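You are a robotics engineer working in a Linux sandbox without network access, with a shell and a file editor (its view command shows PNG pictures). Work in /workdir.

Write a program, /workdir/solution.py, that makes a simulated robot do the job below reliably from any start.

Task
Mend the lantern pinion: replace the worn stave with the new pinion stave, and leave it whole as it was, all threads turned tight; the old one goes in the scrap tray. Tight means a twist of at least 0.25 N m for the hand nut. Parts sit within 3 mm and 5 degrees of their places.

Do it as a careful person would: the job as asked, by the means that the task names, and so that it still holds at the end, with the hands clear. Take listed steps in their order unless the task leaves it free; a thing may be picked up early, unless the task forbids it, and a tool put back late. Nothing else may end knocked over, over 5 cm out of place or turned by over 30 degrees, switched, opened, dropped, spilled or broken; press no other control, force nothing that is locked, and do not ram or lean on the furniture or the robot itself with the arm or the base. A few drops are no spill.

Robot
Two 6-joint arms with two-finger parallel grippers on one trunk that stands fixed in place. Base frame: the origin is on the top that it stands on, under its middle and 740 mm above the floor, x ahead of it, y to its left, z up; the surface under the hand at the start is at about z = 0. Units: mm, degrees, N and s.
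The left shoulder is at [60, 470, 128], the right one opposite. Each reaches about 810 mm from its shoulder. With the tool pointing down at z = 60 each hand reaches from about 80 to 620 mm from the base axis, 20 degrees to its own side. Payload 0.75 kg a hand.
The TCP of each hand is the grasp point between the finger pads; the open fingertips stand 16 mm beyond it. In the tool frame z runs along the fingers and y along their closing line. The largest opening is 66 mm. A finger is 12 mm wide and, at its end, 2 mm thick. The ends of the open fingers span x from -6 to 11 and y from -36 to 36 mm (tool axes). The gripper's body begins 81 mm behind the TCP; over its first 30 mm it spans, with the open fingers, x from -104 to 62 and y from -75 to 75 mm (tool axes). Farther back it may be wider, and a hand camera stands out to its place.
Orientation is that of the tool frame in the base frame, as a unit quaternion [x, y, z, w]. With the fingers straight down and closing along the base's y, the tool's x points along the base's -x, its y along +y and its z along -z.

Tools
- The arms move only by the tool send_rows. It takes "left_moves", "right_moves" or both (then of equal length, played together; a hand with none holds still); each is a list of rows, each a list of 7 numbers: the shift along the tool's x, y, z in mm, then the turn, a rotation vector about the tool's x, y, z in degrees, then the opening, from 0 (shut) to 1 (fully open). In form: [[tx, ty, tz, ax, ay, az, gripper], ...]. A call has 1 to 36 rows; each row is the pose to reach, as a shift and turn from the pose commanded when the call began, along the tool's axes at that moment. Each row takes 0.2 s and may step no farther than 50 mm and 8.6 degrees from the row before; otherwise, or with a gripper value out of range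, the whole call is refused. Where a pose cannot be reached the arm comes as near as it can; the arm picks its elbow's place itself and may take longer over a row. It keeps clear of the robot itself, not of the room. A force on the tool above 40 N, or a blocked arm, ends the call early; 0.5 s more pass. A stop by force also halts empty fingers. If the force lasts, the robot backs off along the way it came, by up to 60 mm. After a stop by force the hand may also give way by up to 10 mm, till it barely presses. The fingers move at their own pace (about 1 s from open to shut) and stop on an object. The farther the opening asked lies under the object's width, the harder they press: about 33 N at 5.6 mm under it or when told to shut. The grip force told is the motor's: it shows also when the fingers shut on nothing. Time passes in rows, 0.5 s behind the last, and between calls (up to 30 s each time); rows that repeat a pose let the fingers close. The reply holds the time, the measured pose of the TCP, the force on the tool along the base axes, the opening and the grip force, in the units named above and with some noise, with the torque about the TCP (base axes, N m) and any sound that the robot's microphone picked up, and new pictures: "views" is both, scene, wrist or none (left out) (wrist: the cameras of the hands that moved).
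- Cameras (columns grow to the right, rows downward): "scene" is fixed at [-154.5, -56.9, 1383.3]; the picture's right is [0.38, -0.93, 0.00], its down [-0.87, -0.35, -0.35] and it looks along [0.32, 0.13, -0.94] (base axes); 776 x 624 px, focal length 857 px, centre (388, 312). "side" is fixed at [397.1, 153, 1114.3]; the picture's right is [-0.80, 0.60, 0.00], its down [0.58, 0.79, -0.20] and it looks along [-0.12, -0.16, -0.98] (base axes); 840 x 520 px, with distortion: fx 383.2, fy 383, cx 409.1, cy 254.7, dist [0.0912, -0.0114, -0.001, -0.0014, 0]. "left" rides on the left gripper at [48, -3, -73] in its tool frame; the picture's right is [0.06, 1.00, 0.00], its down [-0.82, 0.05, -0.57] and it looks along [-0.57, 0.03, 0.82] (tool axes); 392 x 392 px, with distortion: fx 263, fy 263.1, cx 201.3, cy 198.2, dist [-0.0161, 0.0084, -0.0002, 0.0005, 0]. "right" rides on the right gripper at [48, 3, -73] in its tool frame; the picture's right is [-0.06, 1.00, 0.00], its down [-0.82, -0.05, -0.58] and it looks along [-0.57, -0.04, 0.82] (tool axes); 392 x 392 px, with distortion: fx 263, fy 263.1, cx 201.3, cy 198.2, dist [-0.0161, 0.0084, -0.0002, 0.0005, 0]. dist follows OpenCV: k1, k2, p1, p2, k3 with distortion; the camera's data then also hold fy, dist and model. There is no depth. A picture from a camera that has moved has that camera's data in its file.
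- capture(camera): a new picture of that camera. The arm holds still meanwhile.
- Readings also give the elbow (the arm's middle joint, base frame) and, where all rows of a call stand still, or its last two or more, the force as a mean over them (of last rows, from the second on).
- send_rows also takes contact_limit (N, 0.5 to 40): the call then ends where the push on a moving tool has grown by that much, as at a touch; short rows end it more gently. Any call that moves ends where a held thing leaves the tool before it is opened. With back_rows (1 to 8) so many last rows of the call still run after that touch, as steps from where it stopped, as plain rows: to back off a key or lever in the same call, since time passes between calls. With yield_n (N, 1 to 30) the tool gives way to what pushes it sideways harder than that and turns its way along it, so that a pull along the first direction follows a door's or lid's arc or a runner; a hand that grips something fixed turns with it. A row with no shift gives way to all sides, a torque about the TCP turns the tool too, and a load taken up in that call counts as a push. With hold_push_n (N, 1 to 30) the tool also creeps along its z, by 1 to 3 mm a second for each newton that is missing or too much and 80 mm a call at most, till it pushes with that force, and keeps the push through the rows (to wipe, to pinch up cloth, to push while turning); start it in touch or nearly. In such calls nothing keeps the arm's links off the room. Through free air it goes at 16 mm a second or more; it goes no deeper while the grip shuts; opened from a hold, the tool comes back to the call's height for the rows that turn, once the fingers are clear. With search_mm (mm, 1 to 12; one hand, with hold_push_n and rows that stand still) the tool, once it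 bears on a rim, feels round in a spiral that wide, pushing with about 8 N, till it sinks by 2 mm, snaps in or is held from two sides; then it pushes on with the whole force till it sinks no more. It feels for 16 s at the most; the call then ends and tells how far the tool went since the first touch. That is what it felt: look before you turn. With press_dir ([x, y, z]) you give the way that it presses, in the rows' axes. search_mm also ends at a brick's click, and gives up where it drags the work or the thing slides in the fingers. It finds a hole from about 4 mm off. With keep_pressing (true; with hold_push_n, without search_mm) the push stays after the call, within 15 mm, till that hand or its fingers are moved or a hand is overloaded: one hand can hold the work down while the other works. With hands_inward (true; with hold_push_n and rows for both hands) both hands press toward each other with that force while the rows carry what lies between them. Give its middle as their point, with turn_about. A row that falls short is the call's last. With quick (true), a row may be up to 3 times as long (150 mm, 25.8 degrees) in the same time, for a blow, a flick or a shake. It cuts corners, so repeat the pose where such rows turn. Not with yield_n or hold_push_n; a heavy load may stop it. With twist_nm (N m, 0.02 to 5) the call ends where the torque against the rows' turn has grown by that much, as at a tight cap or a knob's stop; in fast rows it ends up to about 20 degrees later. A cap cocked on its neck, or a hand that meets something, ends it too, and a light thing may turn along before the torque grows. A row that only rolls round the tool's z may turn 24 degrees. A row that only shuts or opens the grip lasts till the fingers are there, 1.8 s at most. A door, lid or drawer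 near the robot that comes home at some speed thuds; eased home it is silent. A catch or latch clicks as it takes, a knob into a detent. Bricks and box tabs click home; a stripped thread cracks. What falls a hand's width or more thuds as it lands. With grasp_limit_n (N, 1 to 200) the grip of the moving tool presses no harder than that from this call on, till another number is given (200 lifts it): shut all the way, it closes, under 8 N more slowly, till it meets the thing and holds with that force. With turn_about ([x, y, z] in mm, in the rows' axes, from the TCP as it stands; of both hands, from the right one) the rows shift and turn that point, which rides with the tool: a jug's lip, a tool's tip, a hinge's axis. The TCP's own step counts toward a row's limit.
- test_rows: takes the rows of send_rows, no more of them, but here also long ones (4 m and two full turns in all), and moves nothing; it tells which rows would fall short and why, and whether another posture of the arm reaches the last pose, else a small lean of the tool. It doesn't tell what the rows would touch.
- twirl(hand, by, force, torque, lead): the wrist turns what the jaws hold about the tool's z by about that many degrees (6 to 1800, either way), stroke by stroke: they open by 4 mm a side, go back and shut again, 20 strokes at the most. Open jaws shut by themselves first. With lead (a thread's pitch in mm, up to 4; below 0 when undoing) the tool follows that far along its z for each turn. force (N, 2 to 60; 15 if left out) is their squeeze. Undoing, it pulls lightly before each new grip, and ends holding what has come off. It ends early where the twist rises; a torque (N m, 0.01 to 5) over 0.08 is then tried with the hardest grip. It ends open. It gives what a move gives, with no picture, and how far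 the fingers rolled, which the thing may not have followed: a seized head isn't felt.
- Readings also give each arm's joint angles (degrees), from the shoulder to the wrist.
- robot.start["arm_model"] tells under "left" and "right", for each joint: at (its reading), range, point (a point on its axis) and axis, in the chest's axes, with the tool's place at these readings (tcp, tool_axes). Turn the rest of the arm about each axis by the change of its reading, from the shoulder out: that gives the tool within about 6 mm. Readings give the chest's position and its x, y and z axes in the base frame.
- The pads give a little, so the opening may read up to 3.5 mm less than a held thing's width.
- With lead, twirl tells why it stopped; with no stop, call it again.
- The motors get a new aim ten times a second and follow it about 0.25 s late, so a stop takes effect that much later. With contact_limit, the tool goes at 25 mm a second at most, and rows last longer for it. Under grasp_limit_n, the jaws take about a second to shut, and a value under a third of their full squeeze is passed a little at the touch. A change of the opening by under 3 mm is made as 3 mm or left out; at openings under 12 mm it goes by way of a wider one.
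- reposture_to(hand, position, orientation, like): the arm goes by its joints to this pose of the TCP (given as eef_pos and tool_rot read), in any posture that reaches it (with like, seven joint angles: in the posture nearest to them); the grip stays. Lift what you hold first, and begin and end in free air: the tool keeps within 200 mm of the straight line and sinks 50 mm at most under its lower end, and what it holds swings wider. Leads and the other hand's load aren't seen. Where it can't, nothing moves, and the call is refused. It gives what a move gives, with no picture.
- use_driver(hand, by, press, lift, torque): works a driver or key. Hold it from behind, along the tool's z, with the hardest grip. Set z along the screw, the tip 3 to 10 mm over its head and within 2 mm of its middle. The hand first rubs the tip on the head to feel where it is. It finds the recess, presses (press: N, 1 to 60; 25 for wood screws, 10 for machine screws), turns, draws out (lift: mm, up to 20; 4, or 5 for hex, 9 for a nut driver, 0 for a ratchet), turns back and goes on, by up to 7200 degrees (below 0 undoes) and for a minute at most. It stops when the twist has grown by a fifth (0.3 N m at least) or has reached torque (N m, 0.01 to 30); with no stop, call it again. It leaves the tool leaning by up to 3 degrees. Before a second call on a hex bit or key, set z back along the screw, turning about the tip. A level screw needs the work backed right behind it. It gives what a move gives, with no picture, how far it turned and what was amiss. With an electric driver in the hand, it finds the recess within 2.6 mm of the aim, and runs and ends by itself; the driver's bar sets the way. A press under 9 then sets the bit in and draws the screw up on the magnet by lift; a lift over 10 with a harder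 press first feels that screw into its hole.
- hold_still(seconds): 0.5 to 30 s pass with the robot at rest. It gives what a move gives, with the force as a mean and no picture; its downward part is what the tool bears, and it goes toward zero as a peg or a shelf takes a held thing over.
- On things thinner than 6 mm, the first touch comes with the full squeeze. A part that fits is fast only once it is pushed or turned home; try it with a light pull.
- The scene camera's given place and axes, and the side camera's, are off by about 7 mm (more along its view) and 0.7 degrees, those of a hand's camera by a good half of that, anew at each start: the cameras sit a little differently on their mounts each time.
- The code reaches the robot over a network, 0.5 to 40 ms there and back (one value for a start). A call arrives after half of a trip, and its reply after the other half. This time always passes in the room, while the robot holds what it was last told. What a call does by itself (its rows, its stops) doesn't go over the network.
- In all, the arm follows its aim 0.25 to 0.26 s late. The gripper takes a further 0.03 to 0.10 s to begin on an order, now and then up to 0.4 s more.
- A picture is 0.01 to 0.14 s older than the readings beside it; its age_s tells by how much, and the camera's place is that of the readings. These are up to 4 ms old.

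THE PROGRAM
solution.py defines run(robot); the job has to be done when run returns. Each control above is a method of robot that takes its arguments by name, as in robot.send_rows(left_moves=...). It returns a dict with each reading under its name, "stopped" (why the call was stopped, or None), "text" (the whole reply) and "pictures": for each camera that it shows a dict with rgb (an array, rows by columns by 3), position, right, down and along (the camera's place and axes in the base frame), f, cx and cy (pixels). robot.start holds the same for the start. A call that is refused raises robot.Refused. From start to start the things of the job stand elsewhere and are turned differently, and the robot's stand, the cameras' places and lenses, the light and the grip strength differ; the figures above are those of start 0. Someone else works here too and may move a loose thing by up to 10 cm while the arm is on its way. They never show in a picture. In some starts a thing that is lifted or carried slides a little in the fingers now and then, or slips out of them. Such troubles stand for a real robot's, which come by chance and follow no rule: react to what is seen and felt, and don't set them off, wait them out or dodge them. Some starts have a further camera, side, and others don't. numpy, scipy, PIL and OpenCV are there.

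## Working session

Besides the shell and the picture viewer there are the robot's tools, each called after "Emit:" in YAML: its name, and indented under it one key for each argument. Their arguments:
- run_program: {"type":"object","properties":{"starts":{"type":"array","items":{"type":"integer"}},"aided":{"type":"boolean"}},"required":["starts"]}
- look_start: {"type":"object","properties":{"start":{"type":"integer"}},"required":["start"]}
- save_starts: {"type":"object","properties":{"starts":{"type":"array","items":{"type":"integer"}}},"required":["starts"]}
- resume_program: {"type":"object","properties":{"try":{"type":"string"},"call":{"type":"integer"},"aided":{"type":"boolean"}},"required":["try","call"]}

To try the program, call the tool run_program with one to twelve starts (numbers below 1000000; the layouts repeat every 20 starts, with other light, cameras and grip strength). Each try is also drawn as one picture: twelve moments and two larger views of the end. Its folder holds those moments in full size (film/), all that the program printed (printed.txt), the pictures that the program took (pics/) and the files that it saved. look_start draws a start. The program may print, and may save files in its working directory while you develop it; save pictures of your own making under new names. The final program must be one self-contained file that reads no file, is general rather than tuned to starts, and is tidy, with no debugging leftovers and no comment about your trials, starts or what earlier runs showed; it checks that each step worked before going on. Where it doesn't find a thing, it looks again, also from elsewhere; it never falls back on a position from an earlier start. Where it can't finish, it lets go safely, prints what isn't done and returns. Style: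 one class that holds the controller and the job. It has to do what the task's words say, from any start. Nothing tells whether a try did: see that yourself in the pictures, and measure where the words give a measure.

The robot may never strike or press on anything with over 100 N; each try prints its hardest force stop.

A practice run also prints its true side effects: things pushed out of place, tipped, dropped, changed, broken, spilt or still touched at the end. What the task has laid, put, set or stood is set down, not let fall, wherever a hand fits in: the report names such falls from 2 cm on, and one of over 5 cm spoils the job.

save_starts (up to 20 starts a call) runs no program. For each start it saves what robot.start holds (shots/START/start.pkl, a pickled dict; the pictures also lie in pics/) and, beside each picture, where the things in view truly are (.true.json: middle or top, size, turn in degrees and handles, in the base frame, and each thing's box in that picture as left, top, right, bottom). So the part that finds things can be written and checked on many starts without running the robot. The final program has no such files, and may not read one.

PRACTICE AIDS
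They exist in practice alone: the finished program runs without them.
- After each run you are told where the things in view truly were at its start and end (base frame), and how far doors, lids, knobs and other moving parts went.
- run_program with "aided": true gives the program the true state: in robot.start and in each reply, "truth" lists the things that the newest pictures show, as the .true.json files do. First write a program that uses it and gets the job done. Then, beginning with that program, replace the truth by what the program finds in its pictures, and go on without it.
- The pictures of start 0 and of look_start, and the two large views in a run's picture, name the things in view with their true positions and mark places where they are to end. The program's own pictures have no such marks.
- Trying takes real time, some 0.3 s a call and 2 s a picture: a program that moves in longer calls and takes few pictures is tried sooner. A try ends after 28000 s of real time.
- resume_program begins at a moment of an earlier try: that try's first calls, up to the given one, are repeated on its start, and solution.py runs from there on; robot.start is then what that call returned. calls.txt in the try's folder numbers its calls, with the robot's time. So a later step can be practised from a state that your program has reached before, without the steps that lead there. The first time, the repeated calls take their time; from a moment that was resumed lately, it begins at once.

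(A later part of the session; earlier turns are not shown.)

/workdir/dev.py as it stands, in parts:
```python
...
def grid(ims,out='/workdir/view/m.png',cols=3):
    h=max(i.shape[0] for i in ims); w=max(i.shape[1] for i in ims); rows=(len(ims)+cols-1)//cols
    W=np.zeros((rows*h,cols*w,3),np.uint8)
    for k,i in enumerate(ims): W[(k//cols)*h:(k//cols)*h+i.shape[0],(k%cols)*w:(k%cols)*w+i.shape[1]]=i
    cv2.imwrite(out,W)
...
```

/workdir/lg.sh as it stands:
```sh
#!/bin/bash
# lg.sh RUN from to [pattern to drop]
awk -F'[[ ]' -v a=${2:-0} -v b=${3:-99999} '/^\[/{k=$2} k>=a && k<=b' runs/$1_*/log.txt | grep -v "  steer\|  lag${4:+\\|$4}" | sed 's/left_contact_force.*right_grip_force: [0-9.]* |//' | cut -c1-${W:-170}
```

Emit:
run_program:
  starts: [2,5,10,13,19,11,7,16]
  aided: true

```text
start 2: the program ran to its end; ended at 97 s after 22 calls; force stops 0; side effects: none; picture: runs/019_start2/film.png
truly, at the start (base frame, mm): pinion stave middle [300.0, -245.0, 55.0], turned -90.0 degrees; pinion stave middle [290.0, -81.0, 104.0], turned -90.0 degrees; pinion stave middle [326.0, -61.0, 104.0], turned -90.0 degrees; pinion stave middle [326.0, -20.0, 104.0], turned -90.0 degrees; pinion stave middle [290.0, 1.0, 104.0], turned -90.0 degrees; pinion stave middle [254.0, -20.0, 104.0], turned -90.0 degrees; top disc middle [290.0, -40.0, 151.0], turned -90.0 degrees; thick washer middle [290.0, -40.0, 172.0], turned -90.0 degrees; hand nut middle [290.0, -40.0, 185.0], turned -90.0 degrees; thread cap middle [290.0, -40.0, 206.0], turned -90.0 degrees; worn stave middle [254.0, -61.0, 104.0], turned -90.0 degrees; scrap tray top [260.0, 230.0, 16.0], turned -90.0 degrees; pinion stand middle [290.0, -40.0, 109.0], turned -90.0 degrees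; pinion repair board middle [345.0, -40.0, 12.0], turned -90.0 degrees; scrap tray middle [260.0, 230.0, 28.0], turned -90.0 degrees
truly, at the end (base frame, mm): pinion stave middle [300.0, -245.0, 55.0], turned -90.0 degrees; pinion stave middle [290.0, -81.0, 104.0], turned -90.0 degrees; pinion stave middle [326.0, -61.0, 104.0], turned -90.0 degrees; pinion stave middle [326.0, -20.0, 104.0], turned -90.0 degrees; pinion stave middle [290.0, 1.0, 104.0], turned -90.0 degrees; pinion stave middle [254.0, -20.0, 104.0], turned -90.0 degrees; top disc middle [290.0, -40.0, 151.0], turned -90.0 degrees; thick washer middle [290.0, -40.0, 172.0], turned -90.0 degrees; hand nut middle [290.0, -40.0, 185.0], turned -90.0 degrees; thread cap middle [290.0, -40.0, 206.0], turned -90.0 degrees; worn stave middle [254.0, -61.0, 104.0], turned -90.0 degrees; scrap tray top [260.0, 230.0, 16.0], turned -90.0 degrees; scrap tray middle [260.0, 230.0, 28.0], turned -90.0 degrees
The pinion is mended.

start 5: the program ran to its end; ended at 95 s after 22 calls; force stops 0; side effects: none; picture: runs/019_start5/film.png
truly, at the start (base frame, mm): pinion stave middle [300.0, -245.0, 55.0], turned -90.0 degrees; pinion stave middle [290.0, -81.0, 104.0], turned -90.0 degrees; pinion stave middle [326.0, -61.0, 104.0], turned -90.0 degrees; pinion stave middle [326.0, -20.0, 104.0], turned -90.0 degrees; pinion stave middle [290.0, 1.0, 104.0], turned -90.0 degrees; pinion stave middle [254.0, -20.0, 104.0], turned -90.0 degrees; top disc middle [290.0, -40.0, 151.0], turned -90.0 degrees; thick washer middle [290.0, -40.0, 172.0], turned -90.0 degrees; hand nut middle [290.0, -40.0, 185.0], turned -90.0 degrees; thread cap middle [290.0, -40.0, 206.0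], turned -90.0 degrees; worn stave middle [254.0, -61.0, 104.0], turned -90.0 degrees; scrap tray top [260.0, 230.0, 16.0], turned -90.0 degrees; scrap tray middle [260.0, 230.0, 28.0], turned -90.0 degrees
truly, at the end (base frame, mm): pinion stave middle [300.0, -245.0, 55.0], turned -90.0 degrees; pinion stave middle [290.0, -81.0, 104.0], turned -90.0 degrees; pinion stave middle [326.0, -61.0, 104.0], turned -90.0 degrees; pinion stave middle [326.0, -20.0, 104.0], turned -90.0 degrees; pinion stave middle [290.0, 1.0, 104.0], turned -90.0 degrees; pinion stave middle [254.0, -20.0, 104.0], turned -90.0 degrees; top disc middle [290.0, -40.0, 151.0], turned -90.0 degrees; thick washer middle [290.0, -40.0, 172.0], turned -90.0 degrees; hand nut middle [290.0, -40.0, 185.0], turned -90.0 degrees; thread cap middle [290.0, -40.0, 206.0], turned -90.0 degrees; worn stave middle [254.0, -61.0, 104.0], turned -90.0 degrees; scrap tray top [260.0, 230.0, 16.0], turned -90.0 degrees; scrap tray middle [260.0, 230.0, 28.0], turned -90.0 degrees
The pinion is mended.

start 10: the program ran to its end; ended at 97 s after 22 calls; force stops 0; side effects: none; picture: runs/019_start10/film.png
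truly, at the start (base frame, mm): pinion stave middle [300.0, -295.0, 55.0], turned -90.0 degrees; pinion stave middle [290.0, -131.0, 104.0], turned -90.0 degrees; pinion stave middle [326.0, -111.0, 104.0], turned -90.0 degrees; pinion stave middle [326.0, -70.0, 104.0], turned -90.0 degrees; pinion stave middle [290.0, -49.0, 104.0], turned -90.0 degrees; pinion stave middle [254.0, -70.0, 104.0], turned -90.0 degrees; top disc middle [290.0, -90.0, 151.0], turned -90.0 degrees; thick washer middle [290.0, -90.0, 172.0], turned -90.0 degrees; hand nut middle [290.0, -90.0, 185.0], turned -90.0 degrees; thread cap middle [290.0, -90.0, 206.0], turned -90.0 degrees; worn stave middle [254.0, -111.0, 104.0], turned -90.0 degrees; scrap tray top [260.0, 180.0, 16.0], turned -90.0 degrees; pinion stand middle [290.0, -90.0, 109.0], turned -90.0 degrees; pinion repair board middle [345.0, -90.0, 12.0], turned -90.0 degrees; scrap tray middle [260.0, 180.0, 28.0], turned -90.0 degrees
truly, at the end (base frame, mm): pinion stave middle [300.0, -295.0, 55.0], turned -90.0 degrees; pinion stave middle [290.0, -131.0, 104.0], turned -90.0 degrees; pinion stave middle [326.0, -111.0, 104.0], turned -90.0 degrees; pinion stave middle [326.0, -70.0, 104.0], turned -90.0 degrees; pinion stave middle [290.0, -49.0, 104.0], turned -90.0 degrees; pinion stave middle [254.0, -70.0, 104.0], turned -90.0 degrees; top disc middle [290.0, -90.0, 151.0], turned -90.0 degrees; thick washer middle [290.0, -90.0, 172.0], turned -90.0 degrees; hand nut middle [290.0, -90.0, 185.0], turned -90.0 degrees; thread cap middle [290.0, -90.0, 206.0], turned -90.0 degrees; worn stave middle [254.0, -111.0, 104.0], turned -90.0 degrees; scrap tray top [260.0, 180.0, 16.0], turned -90.0 degrees;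 scrap tray middle [260.0, 180.0, 28.0], turned -90.0 degrees
The pinion is mended.

start 13: the program ran to its end; ended at 98 s after 22 calls; force stops 0; side effects: none; picture: runs/019_start13/film.png
truly, at the start (base frame, mm): pinion stave middle [300.0, -145.0, 55.0], turned -90.0 degrees; pinion stave middle [290.0, 19.0, 104.0], turned -90.0 degrees; pinion stave middle [326.0, 39.0, 104.0], turned -90.0 degrees; pinion stave middle [326.0, 80.0, 104.0], turned -90.0 degrees; pinion stave middle [290.0, 101.0, 104.0], turned -90.0 degrees; pinion stave middle [254.0, 80.0, 104.0], turned -90.0 degrees; top disc middle [290.0, 60.0, 151.0], turned -90.0 degrees; thick washer middle [290.0, 60.0, 172.0], turned -90.0 degrees; hand nut middle [290.0, 60.0, 185.0], turned -90.0 degrees; thread cap middle [290.0, 60.0, 206.0], turned -90.0 degrees; worn stave middle [254.0, 39.0, 104.0], turned -90.0 degrees; scrap tray top [260.0, 330.0, 16.0], turned -90.0 degrees; scrap tray middle [260.0, 330.0, 28.0], turned -90.0 degrees; pinion stand middle [290.0, 60.0, 109.0], turned -90.0 degrees; pinion repair board middle [345.0, 60.0, 12.0], turned -90.0 degrees
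truly, at the end (base frame, mm): pinion stave middle [300.0, -145.0, 55.0], turned -90.0 degrees; pinion stave middle [290.0, 19.0, 104.0], turned -90.0 degrees; pinion stave middle [326.0, 39.0, 104.0], turned -90.0 degrees; pinion stave middle [326.0, 80.0, 104.0], turned -90.0 degrees; pinion stave middle [290.0, 101.0, 104.0], turned -90.0 degrees; pinion stave middle [254.0, 80.0, 104.0], turned -90.0 degrees; top disc middle [290.0, 60.0, 151.0], turned -90.0 degrees; thick washer middle [290.0, 60.0, 172.0], turned -90.0 degrees; hand nut middle [290.0, 60.0, 185.0], turned -90.0 degrees; thread cap middle [290.0, 60.0, 206.0], turned -90.0 degrees; worn stave middle [254.0, 39.0, 104.0], turned -90.0 degrees; scrap tray top [260.0, 330.0, 16.0], turned -90.0 degrees; scrap tray middle [260.0, 330.0, 28.0], turned -90.0 degrees; pinion leaflet middle [635.0, 332.0, 133.0], turned -90.0 degrees
The pinion is mended.

start 19: the program ran to its end; ended at 100 s after 22 calls; force stops 0; side effects: none; picture: runs/019_start19/film.png
truly, at the start (base frame, mm): pinion stave middle [300.0, -195.0, 55.0], turned -90.0 degrees; pinion stave middle [290.0, -31.0, 104.0], turned -90.0 degrees; pinion stave middle [326.0, -11.0, 104.0], turned -90.0 degrees; pinion stave middle [326.0, 30.0, 104.0], turned -90.0 degrees; pinion stave middle [290.0, 51.0, 104.0], turned -90.0 degrees; pinion stave middle [254.0, 30.0, 104.0], turned -90.0 degrees; top disc middle [290.0, 10.0, 151.0], turned -90.0 degrees; thick washer middle [290.0, 10.0, 172.0], turned -90.0 degrees; hand nut middle [290.0, 10.0, 185.0], turned -90.0 degrees; thread cap middle [290.0, 10.0, 206.0], turned -90.0 degrees; worn stave middle [254.0, -11.0, 104.0], turned -90.0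 degrees; scrap tray top [260.0, 280.0, 16.0], turned -90.0 degrees; pinion stand middle [290.0, 10.0, 109.0], turned -90.0 degrees; scrap tray middle [260.0, 280.0, 28.0], turned -90.0 degrees; pinion repair board middle [345.0, 10.0, 12.0], turned -90.0 degrees
truly, at the end (base frame, mm): pinion stave middle [300.0, -195.0, 55.0], turned -90.0 degrees; pinion stave middle [290.0, -31.0, 104.0], turned -90.0 degrees; pinion stave middle [326.0, -11.0, 104.0], turned -90.0 degrees; pinion stave middle [326.0, 30.0, 104.0], turned -90.0 degrees; pinion stave middle [290.0, 51.0, 104.0], turned -90.0 degrees; pinion stave middle [254.0, 30.0, 104.0], turned -90.0 degrees; top disc middle [290.0, 10.0, 151.0], turned -90.0 degrees; thick washer middle [290.0, 10.0, 172.0], turned -90.0 degrees; hand nut middle [290.0, 10.0, 185.0], turned -90.0 degrees; thread cap middle [290.0, 10.0, 206.0], turned -90.0 degrees; worn stave middle [254.0, -11.0, 104.0], turned -90.0 degrees; scrap tray top [260.0, 280.0, 16.0], turned -90.0 degrees; scrap tray middle [260.0, 280.0, 28.0], turned -90.0 degrees; pinion leaflet middle [635.0, 284.0, 133.0], turned -90.0 degrees
The pinion is mended.

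start 11: the program ran to its end; ended at 96 s after 22 calls; force stops 0; side effects: none; picture: runs/019_start11/film.png
truly, at the start (base frame, mm): pinion stave middle [300.0, -245.0, 55.0], turned -90.0 degrees; pinion stave middle [290.0, -81.0, 104.0], turned -90.0 degrees; pinion stave middle [326.0, -61.0, 104.0], turned -90.0 degrees; pinion stave middle [326.0, -20.0, 104.0], turned -90.0 degrees; pinion stave middle [290.0, 1.0, 104.0], turned -90.0 degrees; pinion stave middle [254.0, -20.0, 104.0], turned -90.0 degrees; top disc middle [290.0, -40.0, 151.0], turned -90.0 degrees; thick washer middle [290.0, -40.0, 172.0], turned -90.0 degrees; hand nut middle [290.0, -40.0, 185.0], turned -90.0 degrees; thread cap middle [290.0, -40.0, 206.0], turned -90.0 degrees; worn stave middle [254.0, -61.0, 104.0], turned -90.0 degrees; scrap tray top [260.0, 230.0, 16.0], turned -90.0 degrees; pinion stand middle [290.0, -40.0, 109.0], turned -90.0 degrees; pinion repair board middle [345.0, -40.0, 12.0], turned -90.0 degrees; scrap tray middle [260.0, 230.0, 28.0], turned -90.0 degrees
truly, at the end (base frame, mm): pinion stave middle [300.0, -245.0, 55.0], turned -90.0 degrees; pinion stave middle [290.0, -81.0, 104.0], turned -90.0 degrees; pinion stave middle [326.0, -61.0, 104.0], turned -90.0 degrees; pinion stave middle [326.0, -20.0, 104.0], turned -90.0 degrees; pinion stave middle [290.0, 1.0, 104.0], turned -90.0 degrees; pinion stave middle [254.0, -20.0, 104.0], turned -90.0 degrees; top disc middle [290.0, -40.0, 151.0], turned -90.0 degrees; thick washer middle [290.0, -40.0, 172.0], turned -90.0 degrees; hand nut middle [290.0, -40.0, 185.0], turned -90.0 degrees; thread cap middle [290.0, -40.0, 206.0], turned -90.0 degrees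; worn stave middle [254.0, -61.0, 104.0], turned -90.0 degrees; scrap tray top [260.0, 230.0, 16.0], turned -90.0 degrees; scrap tray middle [260.0, 230.0, 28.0], turned -90.0 degrees
The pinion is mended.

start 7: the program ran to its end; ended at 96 s after 22 calls; force stops 0; side effects: none; picture: runs/019_start7/film.png
truly, at the start (base frame, mm): pinion stave middle [300.0, -245.0, 55.0], turned -90.0 degrees; pinion stave middle [290.0, -81.0, 104.0], turned -90.0 degrees; pinion stave middle [326.0, -60.0, 104.0], turned -90.0 degrees; pinion stave middle [326.0, -19.0, 104.0], turned -90.0 degrees; pinion stave middle [290.0, 1.0, 104.0], turned -90.0 degrees; pinion stave middle [255.0, -19.0, 104.0], turned -90.0 degrees; top disc middle [290.0, -40.0, 151.0], turned -90.0 degrees; thick washer middle [290.0, -40.0, 172.0], turned -90.0 degrees; hand nut middle [290.0, -40.0, 185.0], turned -90.0 degrees; thread cap middle [290.0, -40.0, 206.0], turned -90.0 degrees; worn stave middle [255.0, -60.0, 104.0], turned -90.0 degrees; scrap tray top [260.0, 230.0, 16.0], turned -90.0 degrees; pinion stand middle [290.0, -40.0, 109.0], turned -90.0 degrees; scrap tray middle [260.0, 230.0, 28.0], turned -90.0 degrees; pinion repair board middle [345.0, -40.0, 12.0], turned -90.0 degrees
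truly, at the end (base frame, mm): pinion stave middle [300.0, -245.0, 55.0], turned -90.0 degrees; pinion stave middle [290.0, -81.0, 104.0], turned -90.0 degrees; pinion stave middle [326.0, -60.0, 104.0], turned -90.0 degrees; pinion stave middle [326.0, -19.0, 104.0], turned -90.0 degrees; pinion stave middle [290.0, 1.0, 104.0], turned -90.0 degrees; pinion stave middle [255.0, -19.0, 104.0], turned -90.0 degrees; top disc middle [290.0, -40.0, 151.0], turned -90.0 degrees; thick washer middle [290.0, -40.0, 172.0], turned -90.0 degrees; hand nut middle [290.0, -40.0, 185.0], turned -90.0 degrees; thread cap middle [290.0, -40.0, 206.0], turned -90.0 degrees; worn stave middle [255.0, -60.0, 104.0], turned -90.0 degrees; scrap tray top [260.0, 230.0, 16.0], turned -90.0 degrees; scrap tray middle [260.0, 230.0, 28.0], turned -90.0 degrees
The pinion is mended.

start 16: the program ran to its end; ended at 95 s after 22 calls; force stops 0; side effects: none; picture: runs/019_start16/film.png
truly, at the start (base frame, mm): pinion stave middle [300.0, -245.0, 55.0], turned -90.0 degrees; pinion stave middle [290.0, -81.0, 104.0], turned -90.0 degrees; pinion stave middle [326.0, -60.0, 104.0], turned -90.0 degrees; pinion stave middle [326.0, -19.0, 104.0], turned -90.0 degrees; pinion stave middle [290.0, 1.0, 104.0], turned -90.0 degrees; pinion stave middle [255.0, -19.0, 104.0], turned -90.0 degrees; top disc middle [290.0, -40.0, 151.0], turned -90.0 degrees; thick washer middle [290.0, -40.0, 172.0], turned -90.0 degrees; hand nut middle [290.0, -40.0, 185.0], turned -90.0 degrees; thread cap middle [290.0, -40.0, 206.0], turned -90.0 degrees; worn stave middle [255.0, -60.0, 104.0], turned -90.0 degrees; scrap tray top [260.0, 230.0, 16.0], turned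 -90.0 degrees; pinion stand middle [290.0, -40.0, 109.0], turned -90.0 degrees; pinion repair board middle [345.0, -40.0, 12.0], turned -90.0 degrees; scrap tray middle [260.0, 230.0, 28.0], turned -90.0 degrees
truly, at the end (base frame, mm): pinion stave middle [300.0, -245.0, 55.0], turned -90.0 degrees; pinion stave middle [290.0, -81.0, 104.0], turned -90.0 degrees; pinion stave middle [326.0, -60.0, 104.0], turned -90.0 degrees; pinion stave middle [326.0, -19.0, 104.0], turned -90.0 degrees; pinion stave middle [290.0, 1.0, 104.0], turned -90.0 degrees; pinion stave middle [255.0, -19.0, 104.0], turned -90.0 degrees; top disc middle [290.0, -40.0, 151.0], turned -90.0 degrees; thick washer middle [290.0, -40.0, 172.0], turned -90.0 degrees; hand nut middle [290.0, -40.0, 185.0], turned -90.0 degrees; thread cap middle [290.0, -40.0, 206.0], turned -90.0 degrees; worn stave middle [255.0, -60.0, 104.0], turned -90.0 degrees; scrap tray top [260.0, 230.0, 16.0], turned -90.0 degrees; scrap tray middle [260.0, 230.0, 28.0], turned -90.0 degrees
The pinion is mended.
```

```bash
cd /workdir; sed -i 's/runs\/$1_\*/runs\/$1*/' lg.sh; for s in 2 5 10 13 19 11 7 16; do echo == $s; W=150 ./lg.sh 019_start$s/ 0 99 "route" ; done | head -190; python3 - <<'EOF'
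import glob,cv2
from dev import grid
fs=[f for s in (2,5,10,13,19,11) for f in sorted(glob.glob(f'/workdir/runs/019_start{s}/ov/*spy.jpg'))[1:]]
grid([cv2.resize(cv2.imread(f),None,fx=.6,fy=.6,interpolation=cv2.INTER_AREA) for f in fs],cols=4)
EOF
```

```text
== 2
== 5
== 10
== 13
== 19
== 11
== 7
== 16awk: fatal: cannot open file `runs/019_start2/*/log.txt' for reading: No such file or directory
awk: fatal: cannot open file `runs/019_start5/*/log.txt' for reading: No such file or directory
awk: fatal: cannot open file `runs/019_start10/*/log.txt' for reading: No such file or directory
awk: fatal: cannot open file `runs/019_start13/*/log.txt' for reading: No such file or directory
awk: fatal: cannot open file `runs/019_start19/*/log.txt' for reading: No such file or directory
awk: fatal: cannot open file `runs/019_start11/*/log.txt' for reading: No such file or directory
awk: fatal: cannot open file `runs/019_start7/*/log.txt' for reading: No such file or directory
awk: fatal: cannot open file `runs/019_start16/*/log.txt' for reading: No such file or directory
```

View /workdir/view/m.png

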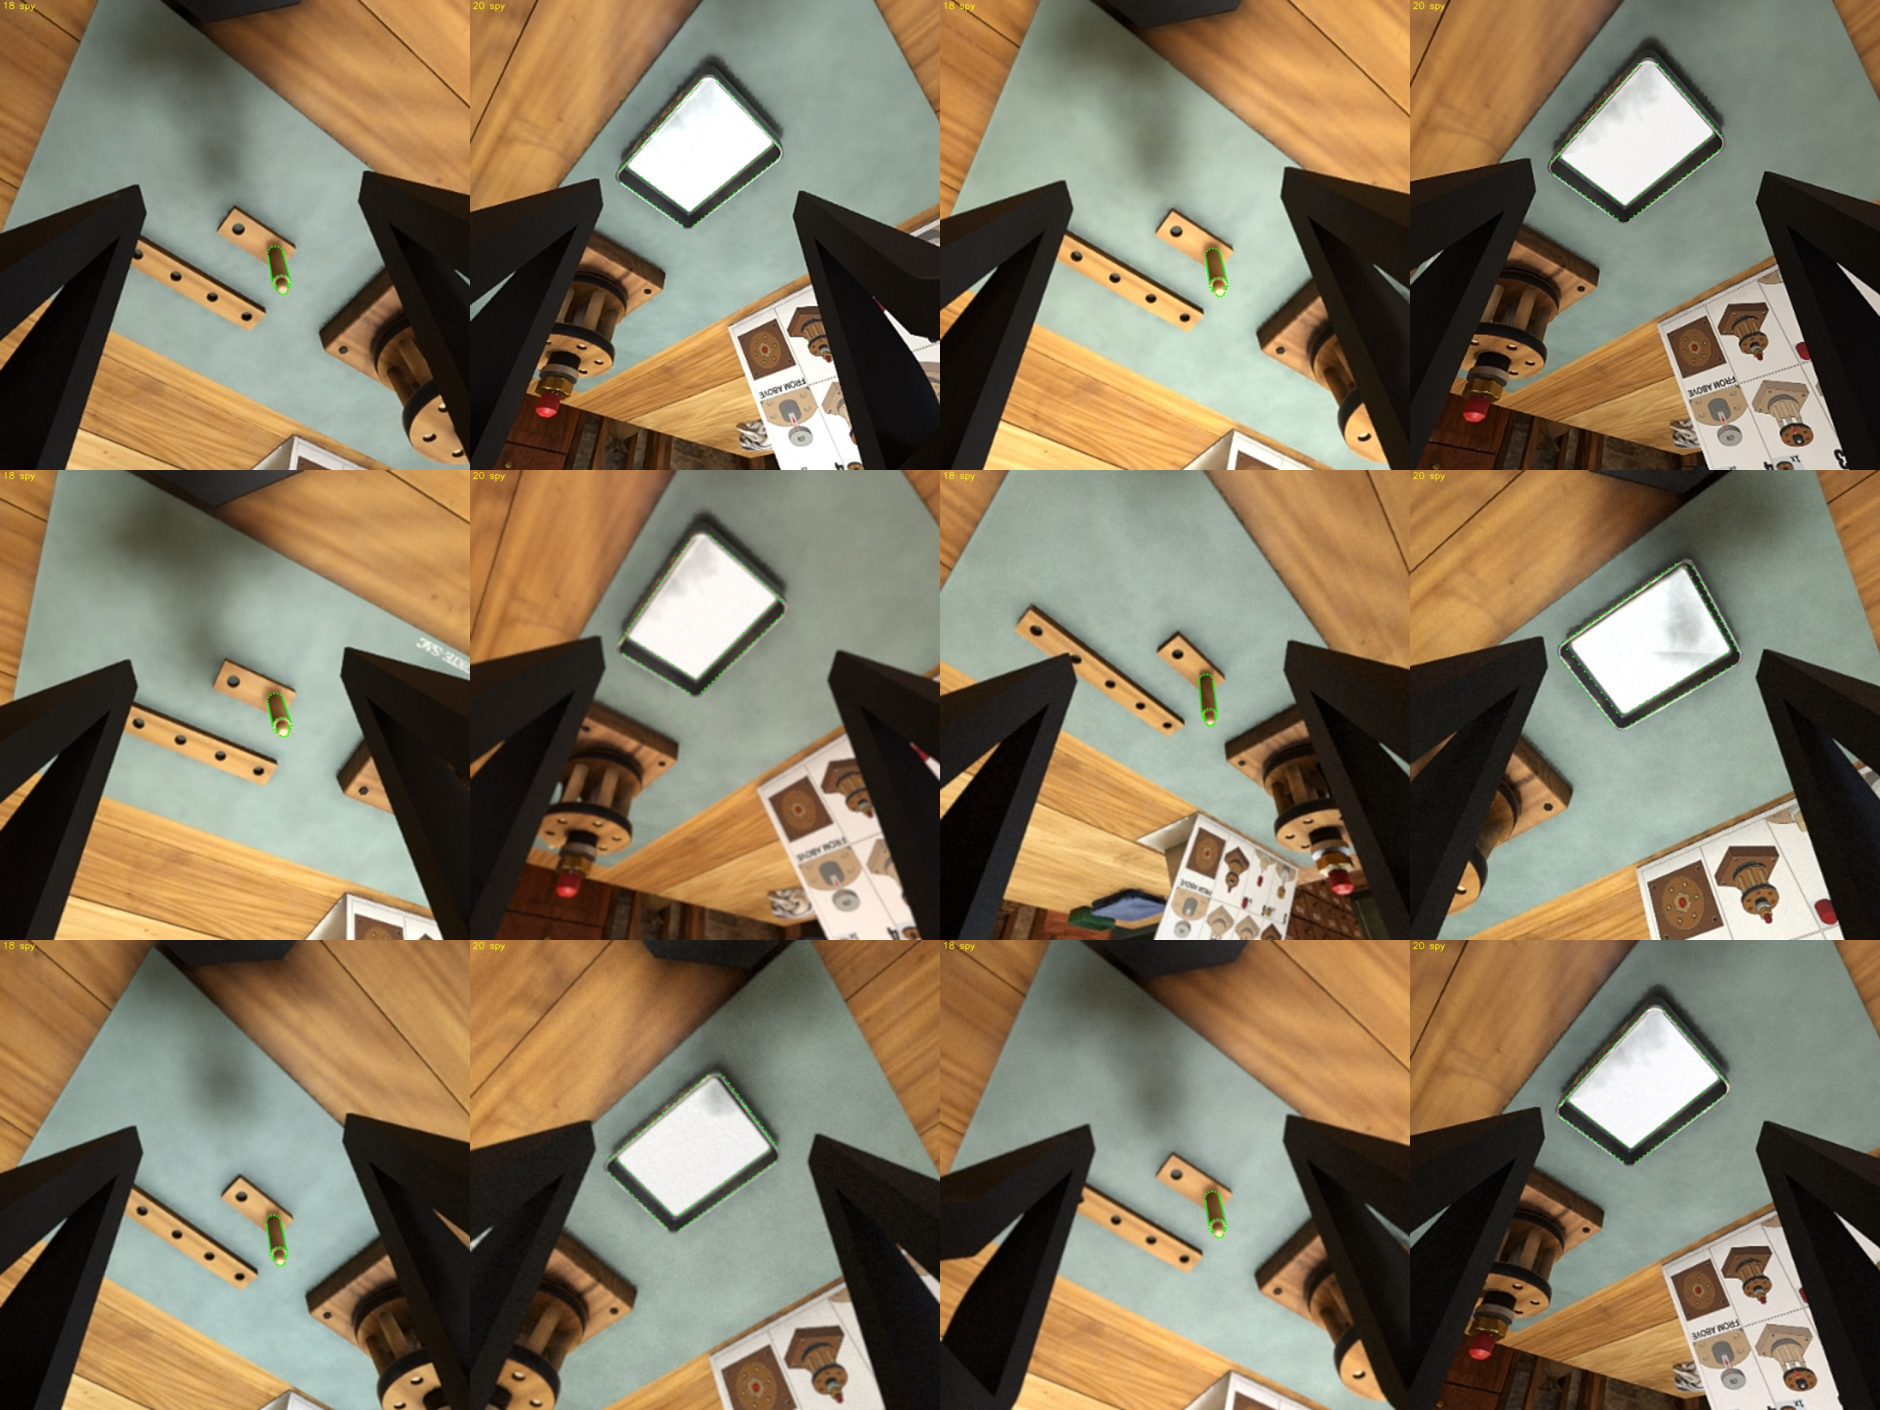

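```bash
cd /workdir; cat > lg.sh <<'EOF'
#!/bin/bash
# lg.sh RUN:START from to [pattern to drop]
awk -F'[[ ]' -v a=${2:-0} -v b=${3:-99999} '/^\[/{k=$2} k>=a && k<=b' runs/${1%:*}_start${1#*:}/log.txt | grep -v "${S:-  steer\|  lag}${4:+\\|$4}" | cut -c1-${W:-170}
EOF
cat > ov.py <<'EOF'
import sys,glob,cv2,numpy as np
from dev import grid
r,s=sys.argv[1].split(':'); fs=sorted(glob.glob(f'/workdir/runs/{r}_start{s}/ov/*.jpg'))
sel=sys.argv[2]; cols=int(sys.argv[3]) if len(sys.argv)>3 else 3; sc=float(sys.argv[4]) if len(sys.argv)>4 else 0.66
if ':' in sel: a,b=sel.split(':'); fs=[f for f in fs if int(a)<=int(f.split('/')[-1][:4])<=int(b)]
else: fs=[f for k in sel.split(',') for f in fs if f.split('/')[-1].startswith(f'{int(k):04d}_')]
if len(sys.argv)>5: fs=[f for f in fs if any(k in f for k in sys.argv[5].split(','))]
print([f.split('/')[-1] for f in fs]); grid([cv2.resize(cv2.imread(f),None,fx=sc,fy=sc,interpolation=cv2.INTER_AREA) for f in fs],cols=cols)
EOF
for s in 2 5 10 13 19 11 7 16; do echo == $s; W=150 ./lg.sh 019:$s 0 99 "route" | tr '\n' ' ' | sed 's/ moved / /g; s/ strain / s/g; s/look //g; s/\[[0-9]* [0-9]*s\]/|/g; s/  */ /g'; echo; done
```

```text
== 2
| fingers left 96 99 | SAID send_rows {'views': 'none'} left_mean force: [-4.8, 12.13, -6.69] | right_mean force: [-2.67, -4.37, -5.33] | left 497 530 [-1.6 -4.54 -1.8 ] s0.6 | SAID send_rows {'views': 'none'} left_mean force: [-6.71, 13.8, -7.77] | right_mean force: [-1.99, -3.23, -3.98] | left 449 486 [-0.04 0.47 0.09] s0.4 | SAID send_rows {'views': 'none'} left_mean force: [6.5, -12.53, 6.09] | right_mean force: [-1.56, -3.22, -3.53] | left 451 508 [ 0.06 -0.21 0.39] s0.8 | SAID send_rows {'views': 'none'} left_mean force: [5.33, -12.93, 1.44] | right_mean force: [-1.15, -2.6, -2.52] | left 513 586 [-0.07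 -0.77 -0.47] s1.3 | fingers right 93 93 | SAID send_rows {'views': 'none'} left_mean force: [4.43, -10.54, 0.46] | right_mean force: [5.79, 10.08, 6.9] | right 462 516 [ 6.65 -1.09 -2.6 ] s1.0 | SAID send_rows {'views': 'none'} left_mean force: [3.61, -8.7, -0.22] | right_mean force: [-3.78, -9.74, -6.02] | right 359 393 [-0.12 -0.54 -0.09] s0.4 | SAID send_rows {'views': 'none'} left_mean force: [3.72, -7.99, -1.11] | right_mean force: [4.65, 8.5, 5.82] | right 457 509 [0.08 0.65 0.11] s1.1 | SAID send_rows {'views': 'none'} left_mean force: [2.78, -6.99, -1.32] | right_mean force: [3.33, 9.94, 2.1] | right 458 544 [ 0.04 1.2 -0.1 ] s2.1 | SAID send_rows {'views': 'none'} left_mean force: [2.41, -6.06, -1.75] | right_mean force: [-6.75, -4.42, -7.57] | right 333 358 [-0.16 -0.5 1.14] s2.4 | spy new stave False 45 55 [[ 0. 0. 1. ] [ 292.4 -253.8 22.7]] | spy new stave False 50 53 [[ -0. -0. 1. ] [ 298.5 -247.4 11.5]] | found new stave False [[ 0. 0. 1. ] [ 298.4 -247.6 11.5]] true [300.0, -245.0, 55.0] yaw -90.0 tilt 0 | SAID send_rows {'views': 'none'} left_mean force: [1.12, -2.33, -8.61] | right_mean force: [-1.98, -1.26, -0.57] | left 315 329 [-0.41 -0.21 1.22] s1.5 | spy scrap tray False 92 92 [[ 0. -0. 1. ] [257.5 227.7 10.2]] | found scrap tray False [[ 0. 0. 1. ] [257.7 227.6 10.2]] true [260.0, 230.0, 28.0] yaw -90.0 tilt 0 | chosen right [ 442. -132. 48.] yaw 41 lean 14 cost room ease [ 1.1 12. 37.1] | SAID send_rows {'views': 'none'} left_mean force: [-10.63, -0.35, -12.63] | right_mean force: [-1.1, 0.11, 0.12] | SAID send_rows {'views': 'none'} left_mean force: [-8.68, -0.46, -9.48] | right_mean force: [-9.54, 0.01, -8.22] 
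== 5
| fingers left 89 90 | SAID send_rows {'views': 'none'} left_mean force: [-5.9, 13.26, -8.26] | right_mean force: [0.45, 0.03, 0.21] | left 488 526 [1.1 1.75 1.03] s0.5 | SAID send_rows {'views': 'none'} left_mean force: [-7.13, 13.64, -8.58] | right_mean force: [0.01, 0.02, 0.61] | left 429 475 [-0.29 0.02 0.16] s0.6 | SAID send_rows {'views': 'none'} left_mean force: [6.78, -12.01, 6.37] | right_mean force: [0.15, 0.4, 0.26] | left 443 495 [-0.06 0.14 -0.06] s0.5 | SAID send_rows {'views': 'none'} left_mean force: [5.75, -12.76, 1.17] | right_mean force: [0.32, -0.04, 0.01] | left 499 570 [ 0.55 0.51 -0.12] s1.1 | fingers right 94 94 | SAID send_rows {'views': 'none'} left_mean force: [4.77, -9.67, 0.25] | right_mean force: [0.6, -0.34, 5.13] | right 441 488 [-4.79 4.47 0.54] s0.7 | SAID send_rows {'views': 'none'} left_mean force: [3.89, -8.14, -1.08] | right_mean force: [-5.61, -8.68, -5.77] | right 353 390 [-0.04 0.11 -0.08] s0.3 | SAID send_rows {'views': 'none'} left_mean force: [3.53, -7.22, -0.95] | right_mean force: [3.73, 8.76, 5.47] | right 454 504 [ 0.25 0.06 -0.06] s0.6 | SAID send_rows {'views': 'none'} left_mean force: [3.54, -6.32, -1.34] | right_mean force: [6.68, 8.41, 2.11] | right 457 534 [ 0.22 0.22 -0.14] s0.9 | SAID send_rows {'views': 'none'} left_mean force: [2.89, -5.61, -1.97] | right_mean force: [-7.13, -4.09, -7.83] | right 306 325 [-0.26 -0.85 0.39] s1.6 | spy new stave False 47 55 [[ 0. 0.1 1. ] [ 293.6 -251.2 21.9]] | spy new stave False 47 53 [[ 0. 0. 1. ] [ 301.7 -241.4 11.5]] | found new stave False [[ 0. 0. 1. ] [ 301.7 -241.4 11.5]] true [300.0, -245.0, 55.0] yaw -90.0 tilt 0 | SAID send_rows {'views': 'none'} left_mean force: [0.42, -1.85, -8.08] | right_mean force: [-2.49, -1.01, -1.15] | left 329 341 [-0.51 0.06 0.54] s1.3 |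 spy scrap tray False 92 92 [[ 0. -0. 1. ] [259.3 234.7 11.1]] | found scrap tray False [[ 0. 0. 1. ] [259.6 234.5 11.1]] true [260.0, 230.0, 28.0] yaw -90.0 tilt 0 | chosen right [ 445. -126. 48.] yaw 42 lean 14 cost room ease [ 1.4 12. 39.5] | SAID send_rows {'views': 'none'} left_mean force: [-10.61, -1.13, -12.79] | right_mean force: [-0.72, -0.29, -0.17] | SAID send_rows {'views': 'none'} left_mean force: [-9.75, -1.59, -10.79] | right_mean force: [-9.17, 1.07, -8.18] 
== 10
| fingers left 89 89 | SAID send_rows {'views': 'none'} left_mean force: [-5.53, 13.81, -7.14] | right_mean force: [0.22, 1.25, 2.01] | left 486 532 [-9.74 -4.81 -2.73] s1.1 | SAID send_rows {'views': 'none'} left_mean force: [-6.93, 14.43, -7.53] | right_mean force: [0.44, 1.15, 0.99] | left 421 466 [0.06 0.69 0.19] s0.6 | SAID send_rows {'views': 'none'} left_mean force: [5.56, -13.51, 4.63] | right_mean force: [0.38, 0.93, 0.94] | left 423 490 [ 0.4 -0.56 0.34] s1.0 | SAID send_rows {'views': 'none'} left_mean force: [5.61, -12.56, 0.16] | right_mean force: [0.26, 0.29, 0.96] | left 477 568 [-0.11 -1.5 0.3 ] s2.3 | fingers right 96 96 | SAID send_rows {'views': 'none'} left_mean force: [3.58, -10.77, -0.8] | right_mean force: [5.88, 8.53, 7.91] | right 458 511 [10.02 -7.1 -3.36] s1.4 | SAID send_rows {'views': 'none'} left_mean force: [2.97, -8.95, -1.07] | right_mean force: [-4.26, -9.2, -7.24] | right 363 404 [-0.21 0.3 0. ] s0.8 | SAID send_rows {'views': 'none'} left_mean force: [2.83, -7.85, -2.01] | right_mean force: [2.3, 8.58, 6.25] | right 454 510 [ 0.08 0.62 -0.03] s1.1 | SAID send_rows {'views': 'none'} left_mean force: [2.73, -7.3, -1.74] | right_mean force: [4.58, 8.65, 3.57] | right 460 544 [-0.38 1.35 0.5 ] s2.7 | SAID send_rows {'views': 'none'} left_mean force: [1.99, -6.06,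 -1.94] | right_mean force: [-7.28, -4.23, -8.59] | right 199 211 [-0.31 -0.68 1.14] s2.0 | spy new stave False 50 53 [[ -0. -0. 1. ] [ 298. -304.9 23.3]] | spy new stave False 50 53 [[ -0. -0. 1. ] [ 301.8 -301.6 11.5]] | found new stave False [[ 0. 0. 1. ] [ 297.5 -305.5 23.3]] true [300.0, -295.0, 55.0] yaw -90.0 tilt 0 | SAID send_rows {'views': 'none'} left_mean force: [0.83, -2.44, -7.13] | right_mean force: [-2.43, -0.89, -1.05] | left 369 406 [-0.73 0.75 1.03] s1.6 | spy scrap tray False 98 106 [[ 0. -0. 1. ] [260.1 173.3 9.7]] | found scrap tray False [[ 0. 0. 1. ] [260.1 173.2 9.7]] true [260.0, 180.0, 28.0] yaw -90.0 tilt 0 | chosen right [ 445. -186. 48.] yaw 36 lean 14 cost room ease [ 0.1 12. 32.5] | SAID send_rows {'views': 'none'} left_mean force: [-9.62, -0.65, -10.74] | right_mean force: [-1.11, -0.2, -0.5] | SAID send_rows {'views': 'none'} left_mean force: [-8.34, -0.89, -9.12] | right_mean force: [-9.93, 0.1, -8.77] 
== 13
| fingers right 95 95 | SAID send_rows {'views': 'none'} left_mean force: [1.95, -1.77, 3.42] | right_mean force: [-5.35, -13.2, -7.81] | right 454 516 [ 5.06 -2.78 -0.62] s0.8 | SAID send_rows {'views': 'none'} left_mean force: [1.62, -1.69, 2.53] | right_mean force: [-6.39, -11.69, -6.34] | right 344 388 [0.01 0.38 0.19] s0.4 | SAID send_rows {'views': 'none'} left_mean force: [1.0, -1.71, 1.66] | right_mean force: [4.73, 12.53, 6.11] | right 469 521 [0.32 0.01 0.32] s0.5 | SAID send_rows {'views': 'none'} left_mean force: [1.35, -1.08, 1.76] | right_mean force: [6.69, 11.93, 1.35] | right 484 554 [-0.05 0.02 0.04] s0.5 | fingers left 94 94 | SAID send_rows {'views': 'none'} left_mean force: [7.21, -11.42, 8.64] | right_mean force: [5.74, 9.06, 0.25] | left 506 546 [3.45 2.87 1.33] s0.9 | SAID send_rows {'views': 'none'} left_mean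 force: [-5.1, 10.91, -8.48] | right_mean force: [4.82, 7.81, -0.95] | left 458 500 [-0.28 -0.27 -0.02] s0.6 | SAID send_rows {'views': 'none'} left_mean force: [3.75, -10.58, 7.4] | right_mean force: [4.24, 6.88, -1.24] | left 460 511 [ 0.18 -0.28 0.27] s0.7 | SAID send_rows {'views': 'none'} left_mean force: [3.97, -11.63, 4.14] | right_mean force: [3.51, 5.99, -1.16] | left 504 584 [-0.17 -0.72 0.03] s1.3 | SAID send_rows {'views': 'none'} left_mean force: [5.62, -9.93, 3.23] | right_mean force: [-0.32, 1.63, -8.71] | right 428 469 [-0.24 -1.07 -0.66] s1.2 | spy new stave False 48 55 [[ -0. -0. 1. ] [ 291.6 -155.4 22.7]] | spy new stave False 46 53 [[ -0. -0. 1. ] [ 296.5 -148.6 11.1]] | found new stave False [[ 0. 0. 1. ] [ 290.7 -156.8 22.7]] true [300.0, -145.0, 55.0] yaw -90.0 tilt 0 | SAID send_rows {'views': 'none'} left_mean force: [-8.54, 4.84, -10.01] | right_mean force: [1.55, 2.69, -0.94] | left 159 165 [-0.49 -0.27 0.52] s1.3 | spy scrap tray False 100 116 [[ 0. 0. 1. ] [253.5 323.9 12.6]] | found scrap tray False [[ 0. 0. 1. ] [254.1 324. 12.6]] true [260.0, 330.0, 28.0] yaw -90.0 tilt 0 | chosen left [419. 216. 48.] yaw -35 lean 14 cost room ease [-3.5 12. 27.4] | SAID send_rows {'views': 'none'} left_mean force: [-11.05, -1.26, -10.23] | right_mean force: [0.42, 0.98, -0.2] | SAID send_rows {'views': 'none'} left_mean force: [-9.64, -1.41, -8.28] | right_mean force: [-10.03, 0.87, -12.17] 
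== 19
| fingers right 98 98 | SAID send_rows {'views': 'none'} left_mean force: [-0.11, 0.3, -0.48] | right_mean force: [-1.57, -5.05, -0.01] | right 439 493 [-0.89 9.27 -4.06] s1.8 | SAID send_rows {'views': 'none'} left_mean force: [0.05, 0.6, -0.34] | right_mean force: [-5.65, -12.56, -7.62] | right 356 396 [-0.31 -0.39 -0.21] s0.6 | SAID send_rows {'views': 'none'} left_mean force: [-0.36, 0.69, -0.17] | right_mean force: [5.57, 11.49, 5.92] | right 455 508 [ 0.38 0.11 -0.4 ] s0.9 | SAID send_rows {'views': 'none'} left_mean force: [-0.19, 0.33, -0.21] | right_mean force: [5.28, 12.23, 1.41] | right 453 532 [ 0.4 1.13 -0.02] s2.2 | fingers left 92 92 | SAID send_rows {'views': 'none'} left_mean force: [7.19, -12.47, 7.86] | right_mean force: [3.86, 10.22, 0.39] | left 488 540 [-5.32 -4.73 -1.89] s1.1 | SAID send_rows {'views': 'none'} left_mean force: [-6.77, 11.17, -7.53] | right_mean force: [3.44, 8.83, -0.48] | left 449 496 [ 0.04 -0.27 0.14] s0.3 | SAID send_rows {'views': 'none'} left_mean force: [5.68, -10.5, 6.33] | right_mean force: [2.78, 7.52, -0.79] | left 433 502 [ 0.4 -0.31 0.05] s0.8 | SAID send_rows {'views': 'none'} left_mean force: [4.79, -12.48, 2.22] | right_mean force: [2.36, 6.13, -1.07] | left 481 588 [ 0.19 -0.91 0.2 ] s1.5 | SAID send_rows {'views': 'none'} left_mean force: [3.61, -9.95, 0.58] | right_mean force: [0.43, 1.92, -8.22] | right 341 370 [-0.66 -0.73 0.7 ] s1.8 | spy new stave False 43 53 [[ 0. 0. 1. ] [ 294.4 -205.4 22.4]] | spy new stave False 45 51 [[ -0. -0. 1. ] [ 302. -195.7 11.4]] | found new stave False [[ 0. 0. 1. ] [ 301.8 -195.9 11.4]] true [300.0, -195.0, 55.0] yaw -90.0 tilt 0 | SAID send_rows {'views': 'none'} left_mean force: [-8.35, 5.42, -9.15] | right_mean force: [1.76, 2.26, -1.84] | left 234 248 [-0.98 0.06 1.57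] s2.1 | spy scrap tray False 101 102 [[ 0. 0. 1. ] [258.8 279.5 10.3]] | found scrap tray False [[ 0. 0. 1. ] [258.9 279.6 10.3]] true [260.0, 280.0, 28.0] yaw -90.0 tilt 0 | chosen left [404. 179. 48.] yaw -40 lean 14 cost room ease [-3.2 12. 34.4] | SAID send_rows {'views': 'none'} left_mean force: [-11.08, -0.54, -9.71] | right_mean force: [1.21, 1.14, -0.08] | SAID send_rows {'views': 'none'} left_mean force: [-8.94, -1.22, -7.45] | right_mean force: [-10.77, 0.18, -9.99] 
== 11
| fingers left 89 93 | SAID send_rows {'views': 'none'} left_mean force: [-5.62, 12.36, -7.8] | right_mean force: [-0.51, -0.59, -0.62] | left 488 526 [-0.75 6.47 -0.71] s1.3 | SAID send_rows {'views': 'none'} left_mean force: [-4.99, 11.94, -6.62] | right_mean force: [-0.1, -0.54, -0.41] | left 445 491 [-0.21 0.19 0.13] s0.4 | SAID send_rows {'views': 'none'} left_mean force: [5.81, -12.18, 5.46] | right_mean force: [-0.2, -0.58, -0.67] | left 435 496 [ 0.18 -0.35 0.21] s0.7 | SAID send_rows {'views': 'none'} left_mean force: [6.05, -11.89, 1.29] | right_mean force: [0.41, 0.07, -0.3] | left 500 577 [ 0.03 -0.71 0.01] s1.1 | fingers right 98 99 | SAID send_rows {'views': 'none'} left_mean force: [3.78, -9.78, -1.35] | right_mean force: [6.96, 10.54, 8.19] | right 435 493 [-1.08 4.98 -5.5 ] s1.5 | SAID send_rows {'views': 'none'} left_mean force: [3.33, -8.73, -1.87] | right_mean force: [-4.41, -11.24, -7.32] | right 356 404 [ 0.01 -1.01 0.18] s0.7 | SAID send_rows {'views': 'none'} left_mean force: [3.0, -7.28, -1.76] | right_mean force: [5.17, 9.82, 6.81] | right 458 513 [-0.04 0.66 -0.23] s1.1 | SAID send_rows {'views': 'none'} left_mean force: [2.58, -6.54, -1.98] | right_mean force: [6.57, 10.44, 3.21] | right 482 541 [0.64 1.38 0.06] s2.3 | SAID send_rows {'views': 'none'} left_mean force: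 [1.99, -5.61, -2.25] | right_mean force: [-7.93, -5.38, -9.0] | right 302 323 [-0.65 -0.76 1.3 ] s2.2 | spy new stave False 42 55 [[ 0. 0. 1. ] [ 298.6 -251.5 22.9]] | spy new stave False 45 53 [[ -0. -0. 1. ] [ 304.6 -244.1 11.5]] | found new stave False [[ 0. 0. 1. ] [ 304.5 -244.4 11.5]] true [300.0, -245.0, 55.0] yaw -90.0 tilt 0 | SAID send_rows {'views': 'none'} left_mean force: [0.26, -1.55, -8.27] | right_mean force: [-2.33, -1.52, -1.2] | left 287 300 [-0.49 0.18 0.63] s1.0 | spy scrap tray False 92 92 [[ 0. -0. 1. ] [263.2 230.9 10.8]] | found scrap tray False [[ 0. 0. 1. ] [263.5 230.8 10.8]] true [260.0, 230.0, 28.0] yaw -90.0 tilt 0 | chosen right [ 448. -129. 48.] yaw 41 lean 14 cost room ease [ 1.4 12. 39.3] | SAID send_rows {'views': 'none'} left_mean force: [-9.34, -0.66, -11.66] | right_mean force: [-0.92, -0.52, -0.1] | SAID send_rows {'views': 'none'} left_mean force: [-8.33, -0.81, -9.79] | right_mean force: [-10.41, 0.23, -9.43] 
== 7
| fingers left 90 96 | SAID send_rows {'views': 'none'} left_mean force: [-3.68, 8.14, -3.34] | right_mean force: [-0.37, -0.32, -0.61] | left 491 528 [-1.47 1.09 -0.76] s0.7 | SAID send_rows {'views': 'none'} left_mean force: [-5.86, 11.3, -6.28] | right_mean force: [-0.32, -0.43, -0.38] | left 436 479 [0.06 0.07 0.33] s0.3 | SAID send_rows {'views': 'none'} left_mean force: [5.36, -9.58, 5.1] | right_mean force: [-0.68, -0.28, -0.42] | left 451 497 [ 0.06 -0.27 0.45] s0.7 | SAID send_rows {'views': 'none'} left_mean force: [3.43, -10.75, 1.36] | right_mean force: [-0.38, -0.23, -0.63] | left 515 576 [ 0.12 -0.49 -0.26] s0.8 | fingers right 94 94 | SAID send_rows {'views': 'none'} left_mean force: [2.56, -8.52, 0.5] | right_mean force: [6.29, 10.41, 7.49] | right 424 491 [ 0.71 5.42 -2.8 ] s1.5 | SAID send_rows {'views':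 'none'} left_mean force: [2.19, -7.07, -0.15] | right_mean force: [-4.6, -10.38, -7.01] | right 343 392 [ 0.16 -1.32 -0.05] s0.9 | SAID send_rows {'views': 'none'} left_mean force: [1.66, -6.28, -0.67] | right_mean force: [4.15, 9.75, 6.09] | right 444 506 [0.33 0.18 0.22] s0.6 | SAID send_rows {'views': 'none'} left_mean force: [1.7, -5.74, -1.26] | right_mean force: [3.84, 9.9, 2.52] | right 431 530 [ 0.73 0.89 -0.49] s1.8 | SAID send_rows {'views': 'none'} left_mean force: [1.26, -4.58, -0.82] | right_mean force: [-7.29, -5.27, -8.3] | right 296 321 [-0.35 -0.53 0.96] s1.8 | spy new stave False 46 53 [[ -0. -0. 1. ] [ 298. -248.7 23. ]] | spy new stave False 46 53 [[ 0. 0. 1. ] [ 302.4 -244.5 11.1]] | found new stave False [[ 0. 0. 1. ] [ 297.6 -249.3 23. ]] true [300.0, -245.0, 55.0] yaw -90.0 tilt 0 | SAID send_rows {'views': 'none'} left_mean force: [-0.17, -1.62, -7.42] | right_mean force: [-1.89, -1.23, -1.08] | left 321 337 [-0.24 -0.38 1.23] s1.6 | spy scrap tray False 92 92 [[ 0. -0. 1. ] [261.1 231.2 10.8]] | found scrap tray False [[ 0. 0. 1. ] [261.4 231.1 10.8]] true [260.0, 230.0, 28.0] yaw -90.0 tilt 0 | chosen right [ 446. -129. 48.] yaw 41 lean 14 cost room ease [ 1.3 12. 39.7] | SAID send_rows {'views': 'none'} left_mean force: [-8.39, -0.16, -10.49] | right_mean force: [-0.95, -1.01, 0.17] | SAID send_rows {'views': 'none'} left_mean force: [-7.34, -0.86, -8.24] | right_mean force: [-9.96, -0.36, -8.99] 
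== 16
| fingers left 84 95 | SAID send_rows {'views': 'none'} left_mean force: [1.13, -0.43, 6.18] | right_mean force: [-0.83, -1.35, -1.4] | left 503 541 [-1.38 -6.5 -3.33] s1.0 | SAID send_rows {'views': 'none'} left_mean force: [-5.19, 13.29, -7.52] | right_mean force: [-0.62, -1.45, -0.93] | left 437 485 [0.19 1.7 0.54] s1.1 | SAID send_rows {'views': 'none'} left_mean force: [4.17, -12.42, 5.87] | right_mean force: [-0.58, -0.93, -1.15] | left 441 495 [-0.05 -0.16 0.16] s0.4 | SAID send_rows {'views': 'none'} left_mean force: [6.55, -11.66, 0.97] | right_mean force: [-0.45, -0.49, -0.66] | left 497 563 [ 0.1 -0.09 -0.1 ] s0.3 | fingers right 95 96 | SAID send_rows {'views': 'none'} left_mean force: [5.26, -9.14, 0.18] | right_mean force: [6.33, 11.19, 8.13] | right 453 499 [-2.91 -5.23 1.02] s0.5 | SAID send_rows {'views': 'none'} left_mean force: [4.68, -7.64, -0.86] | right_mean force: [-4.8, -9.28, -6.77] | right 349 389 [-0.18 0.46 -0.18] s0.6 | SAID send_rows {'views': 'none'} left_mean force: [3.91, -6.78, -1.29] | right_mean force: [5.25, 9.18, 6.96] | right 457 505 [ 0.35 0.02 -0.01] s0.5 | SAID send_rows {'views': 'none'} left_mean force: [3.19, -5.75, -1.45] | right_mean force: [6.43, 9.47, 3.66] | right 475 528 [ 0.4 0.52 -0.47] s1.2 | SAID send_rows {'views': 'none'} left_mean force: [3.06, -5.15, -1.49] | right_mean force: [-7.2, -4.58, -9.23] | right 337 367 [-0.72 -1.05 0.37] s1.6 | spy new stave False 50 54 [[ -0. -0. 1. ] [ 300.1 -247.9 23. ]] | spy new stave False 49 53 [[ -0. -0. 1. ] [ 303.8 -243.9 11.6]] | found new stave False [[ 0. 0. 1. ] [ 299.4 -248.8 22.9]] true [300.0, -245.0, 55.0] yaw -90.0 tilt 0 | SAID send_rows {'views': 'none'} left_mean force: [0.49, -2.5, -7.53] | right_mean force: [-2.25, -1.11, -0.89] | left 264 286 [-0.27 0.15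 0.85] s1.3 | spy scrap tray False 92 92 [[ 0. -0. 1. ] [260.2 231.8 11. ]] | found scrap tray False [[ 0. 0. 1. ] [260.3 231.6 11. ]] true [260.0, 230.0, 28.0] yaw -90.0 tilt 0 | chosen right [ 447. -128. 48.] yaw 42 lean 14 cost room ease [ 1.3 12. 37.7] | SAID send_rows {'views': 'none'} left_mean force: [-9.81, -0.15, -11.58] | right_mean force: [-0.75, -0.48, 0.09] | SAID send_rows {'views': 'none'} left_mean force: [-7.8, -0.71, -8.19] | right_mean force: [-10.05, 0.66, -10.19] 
```

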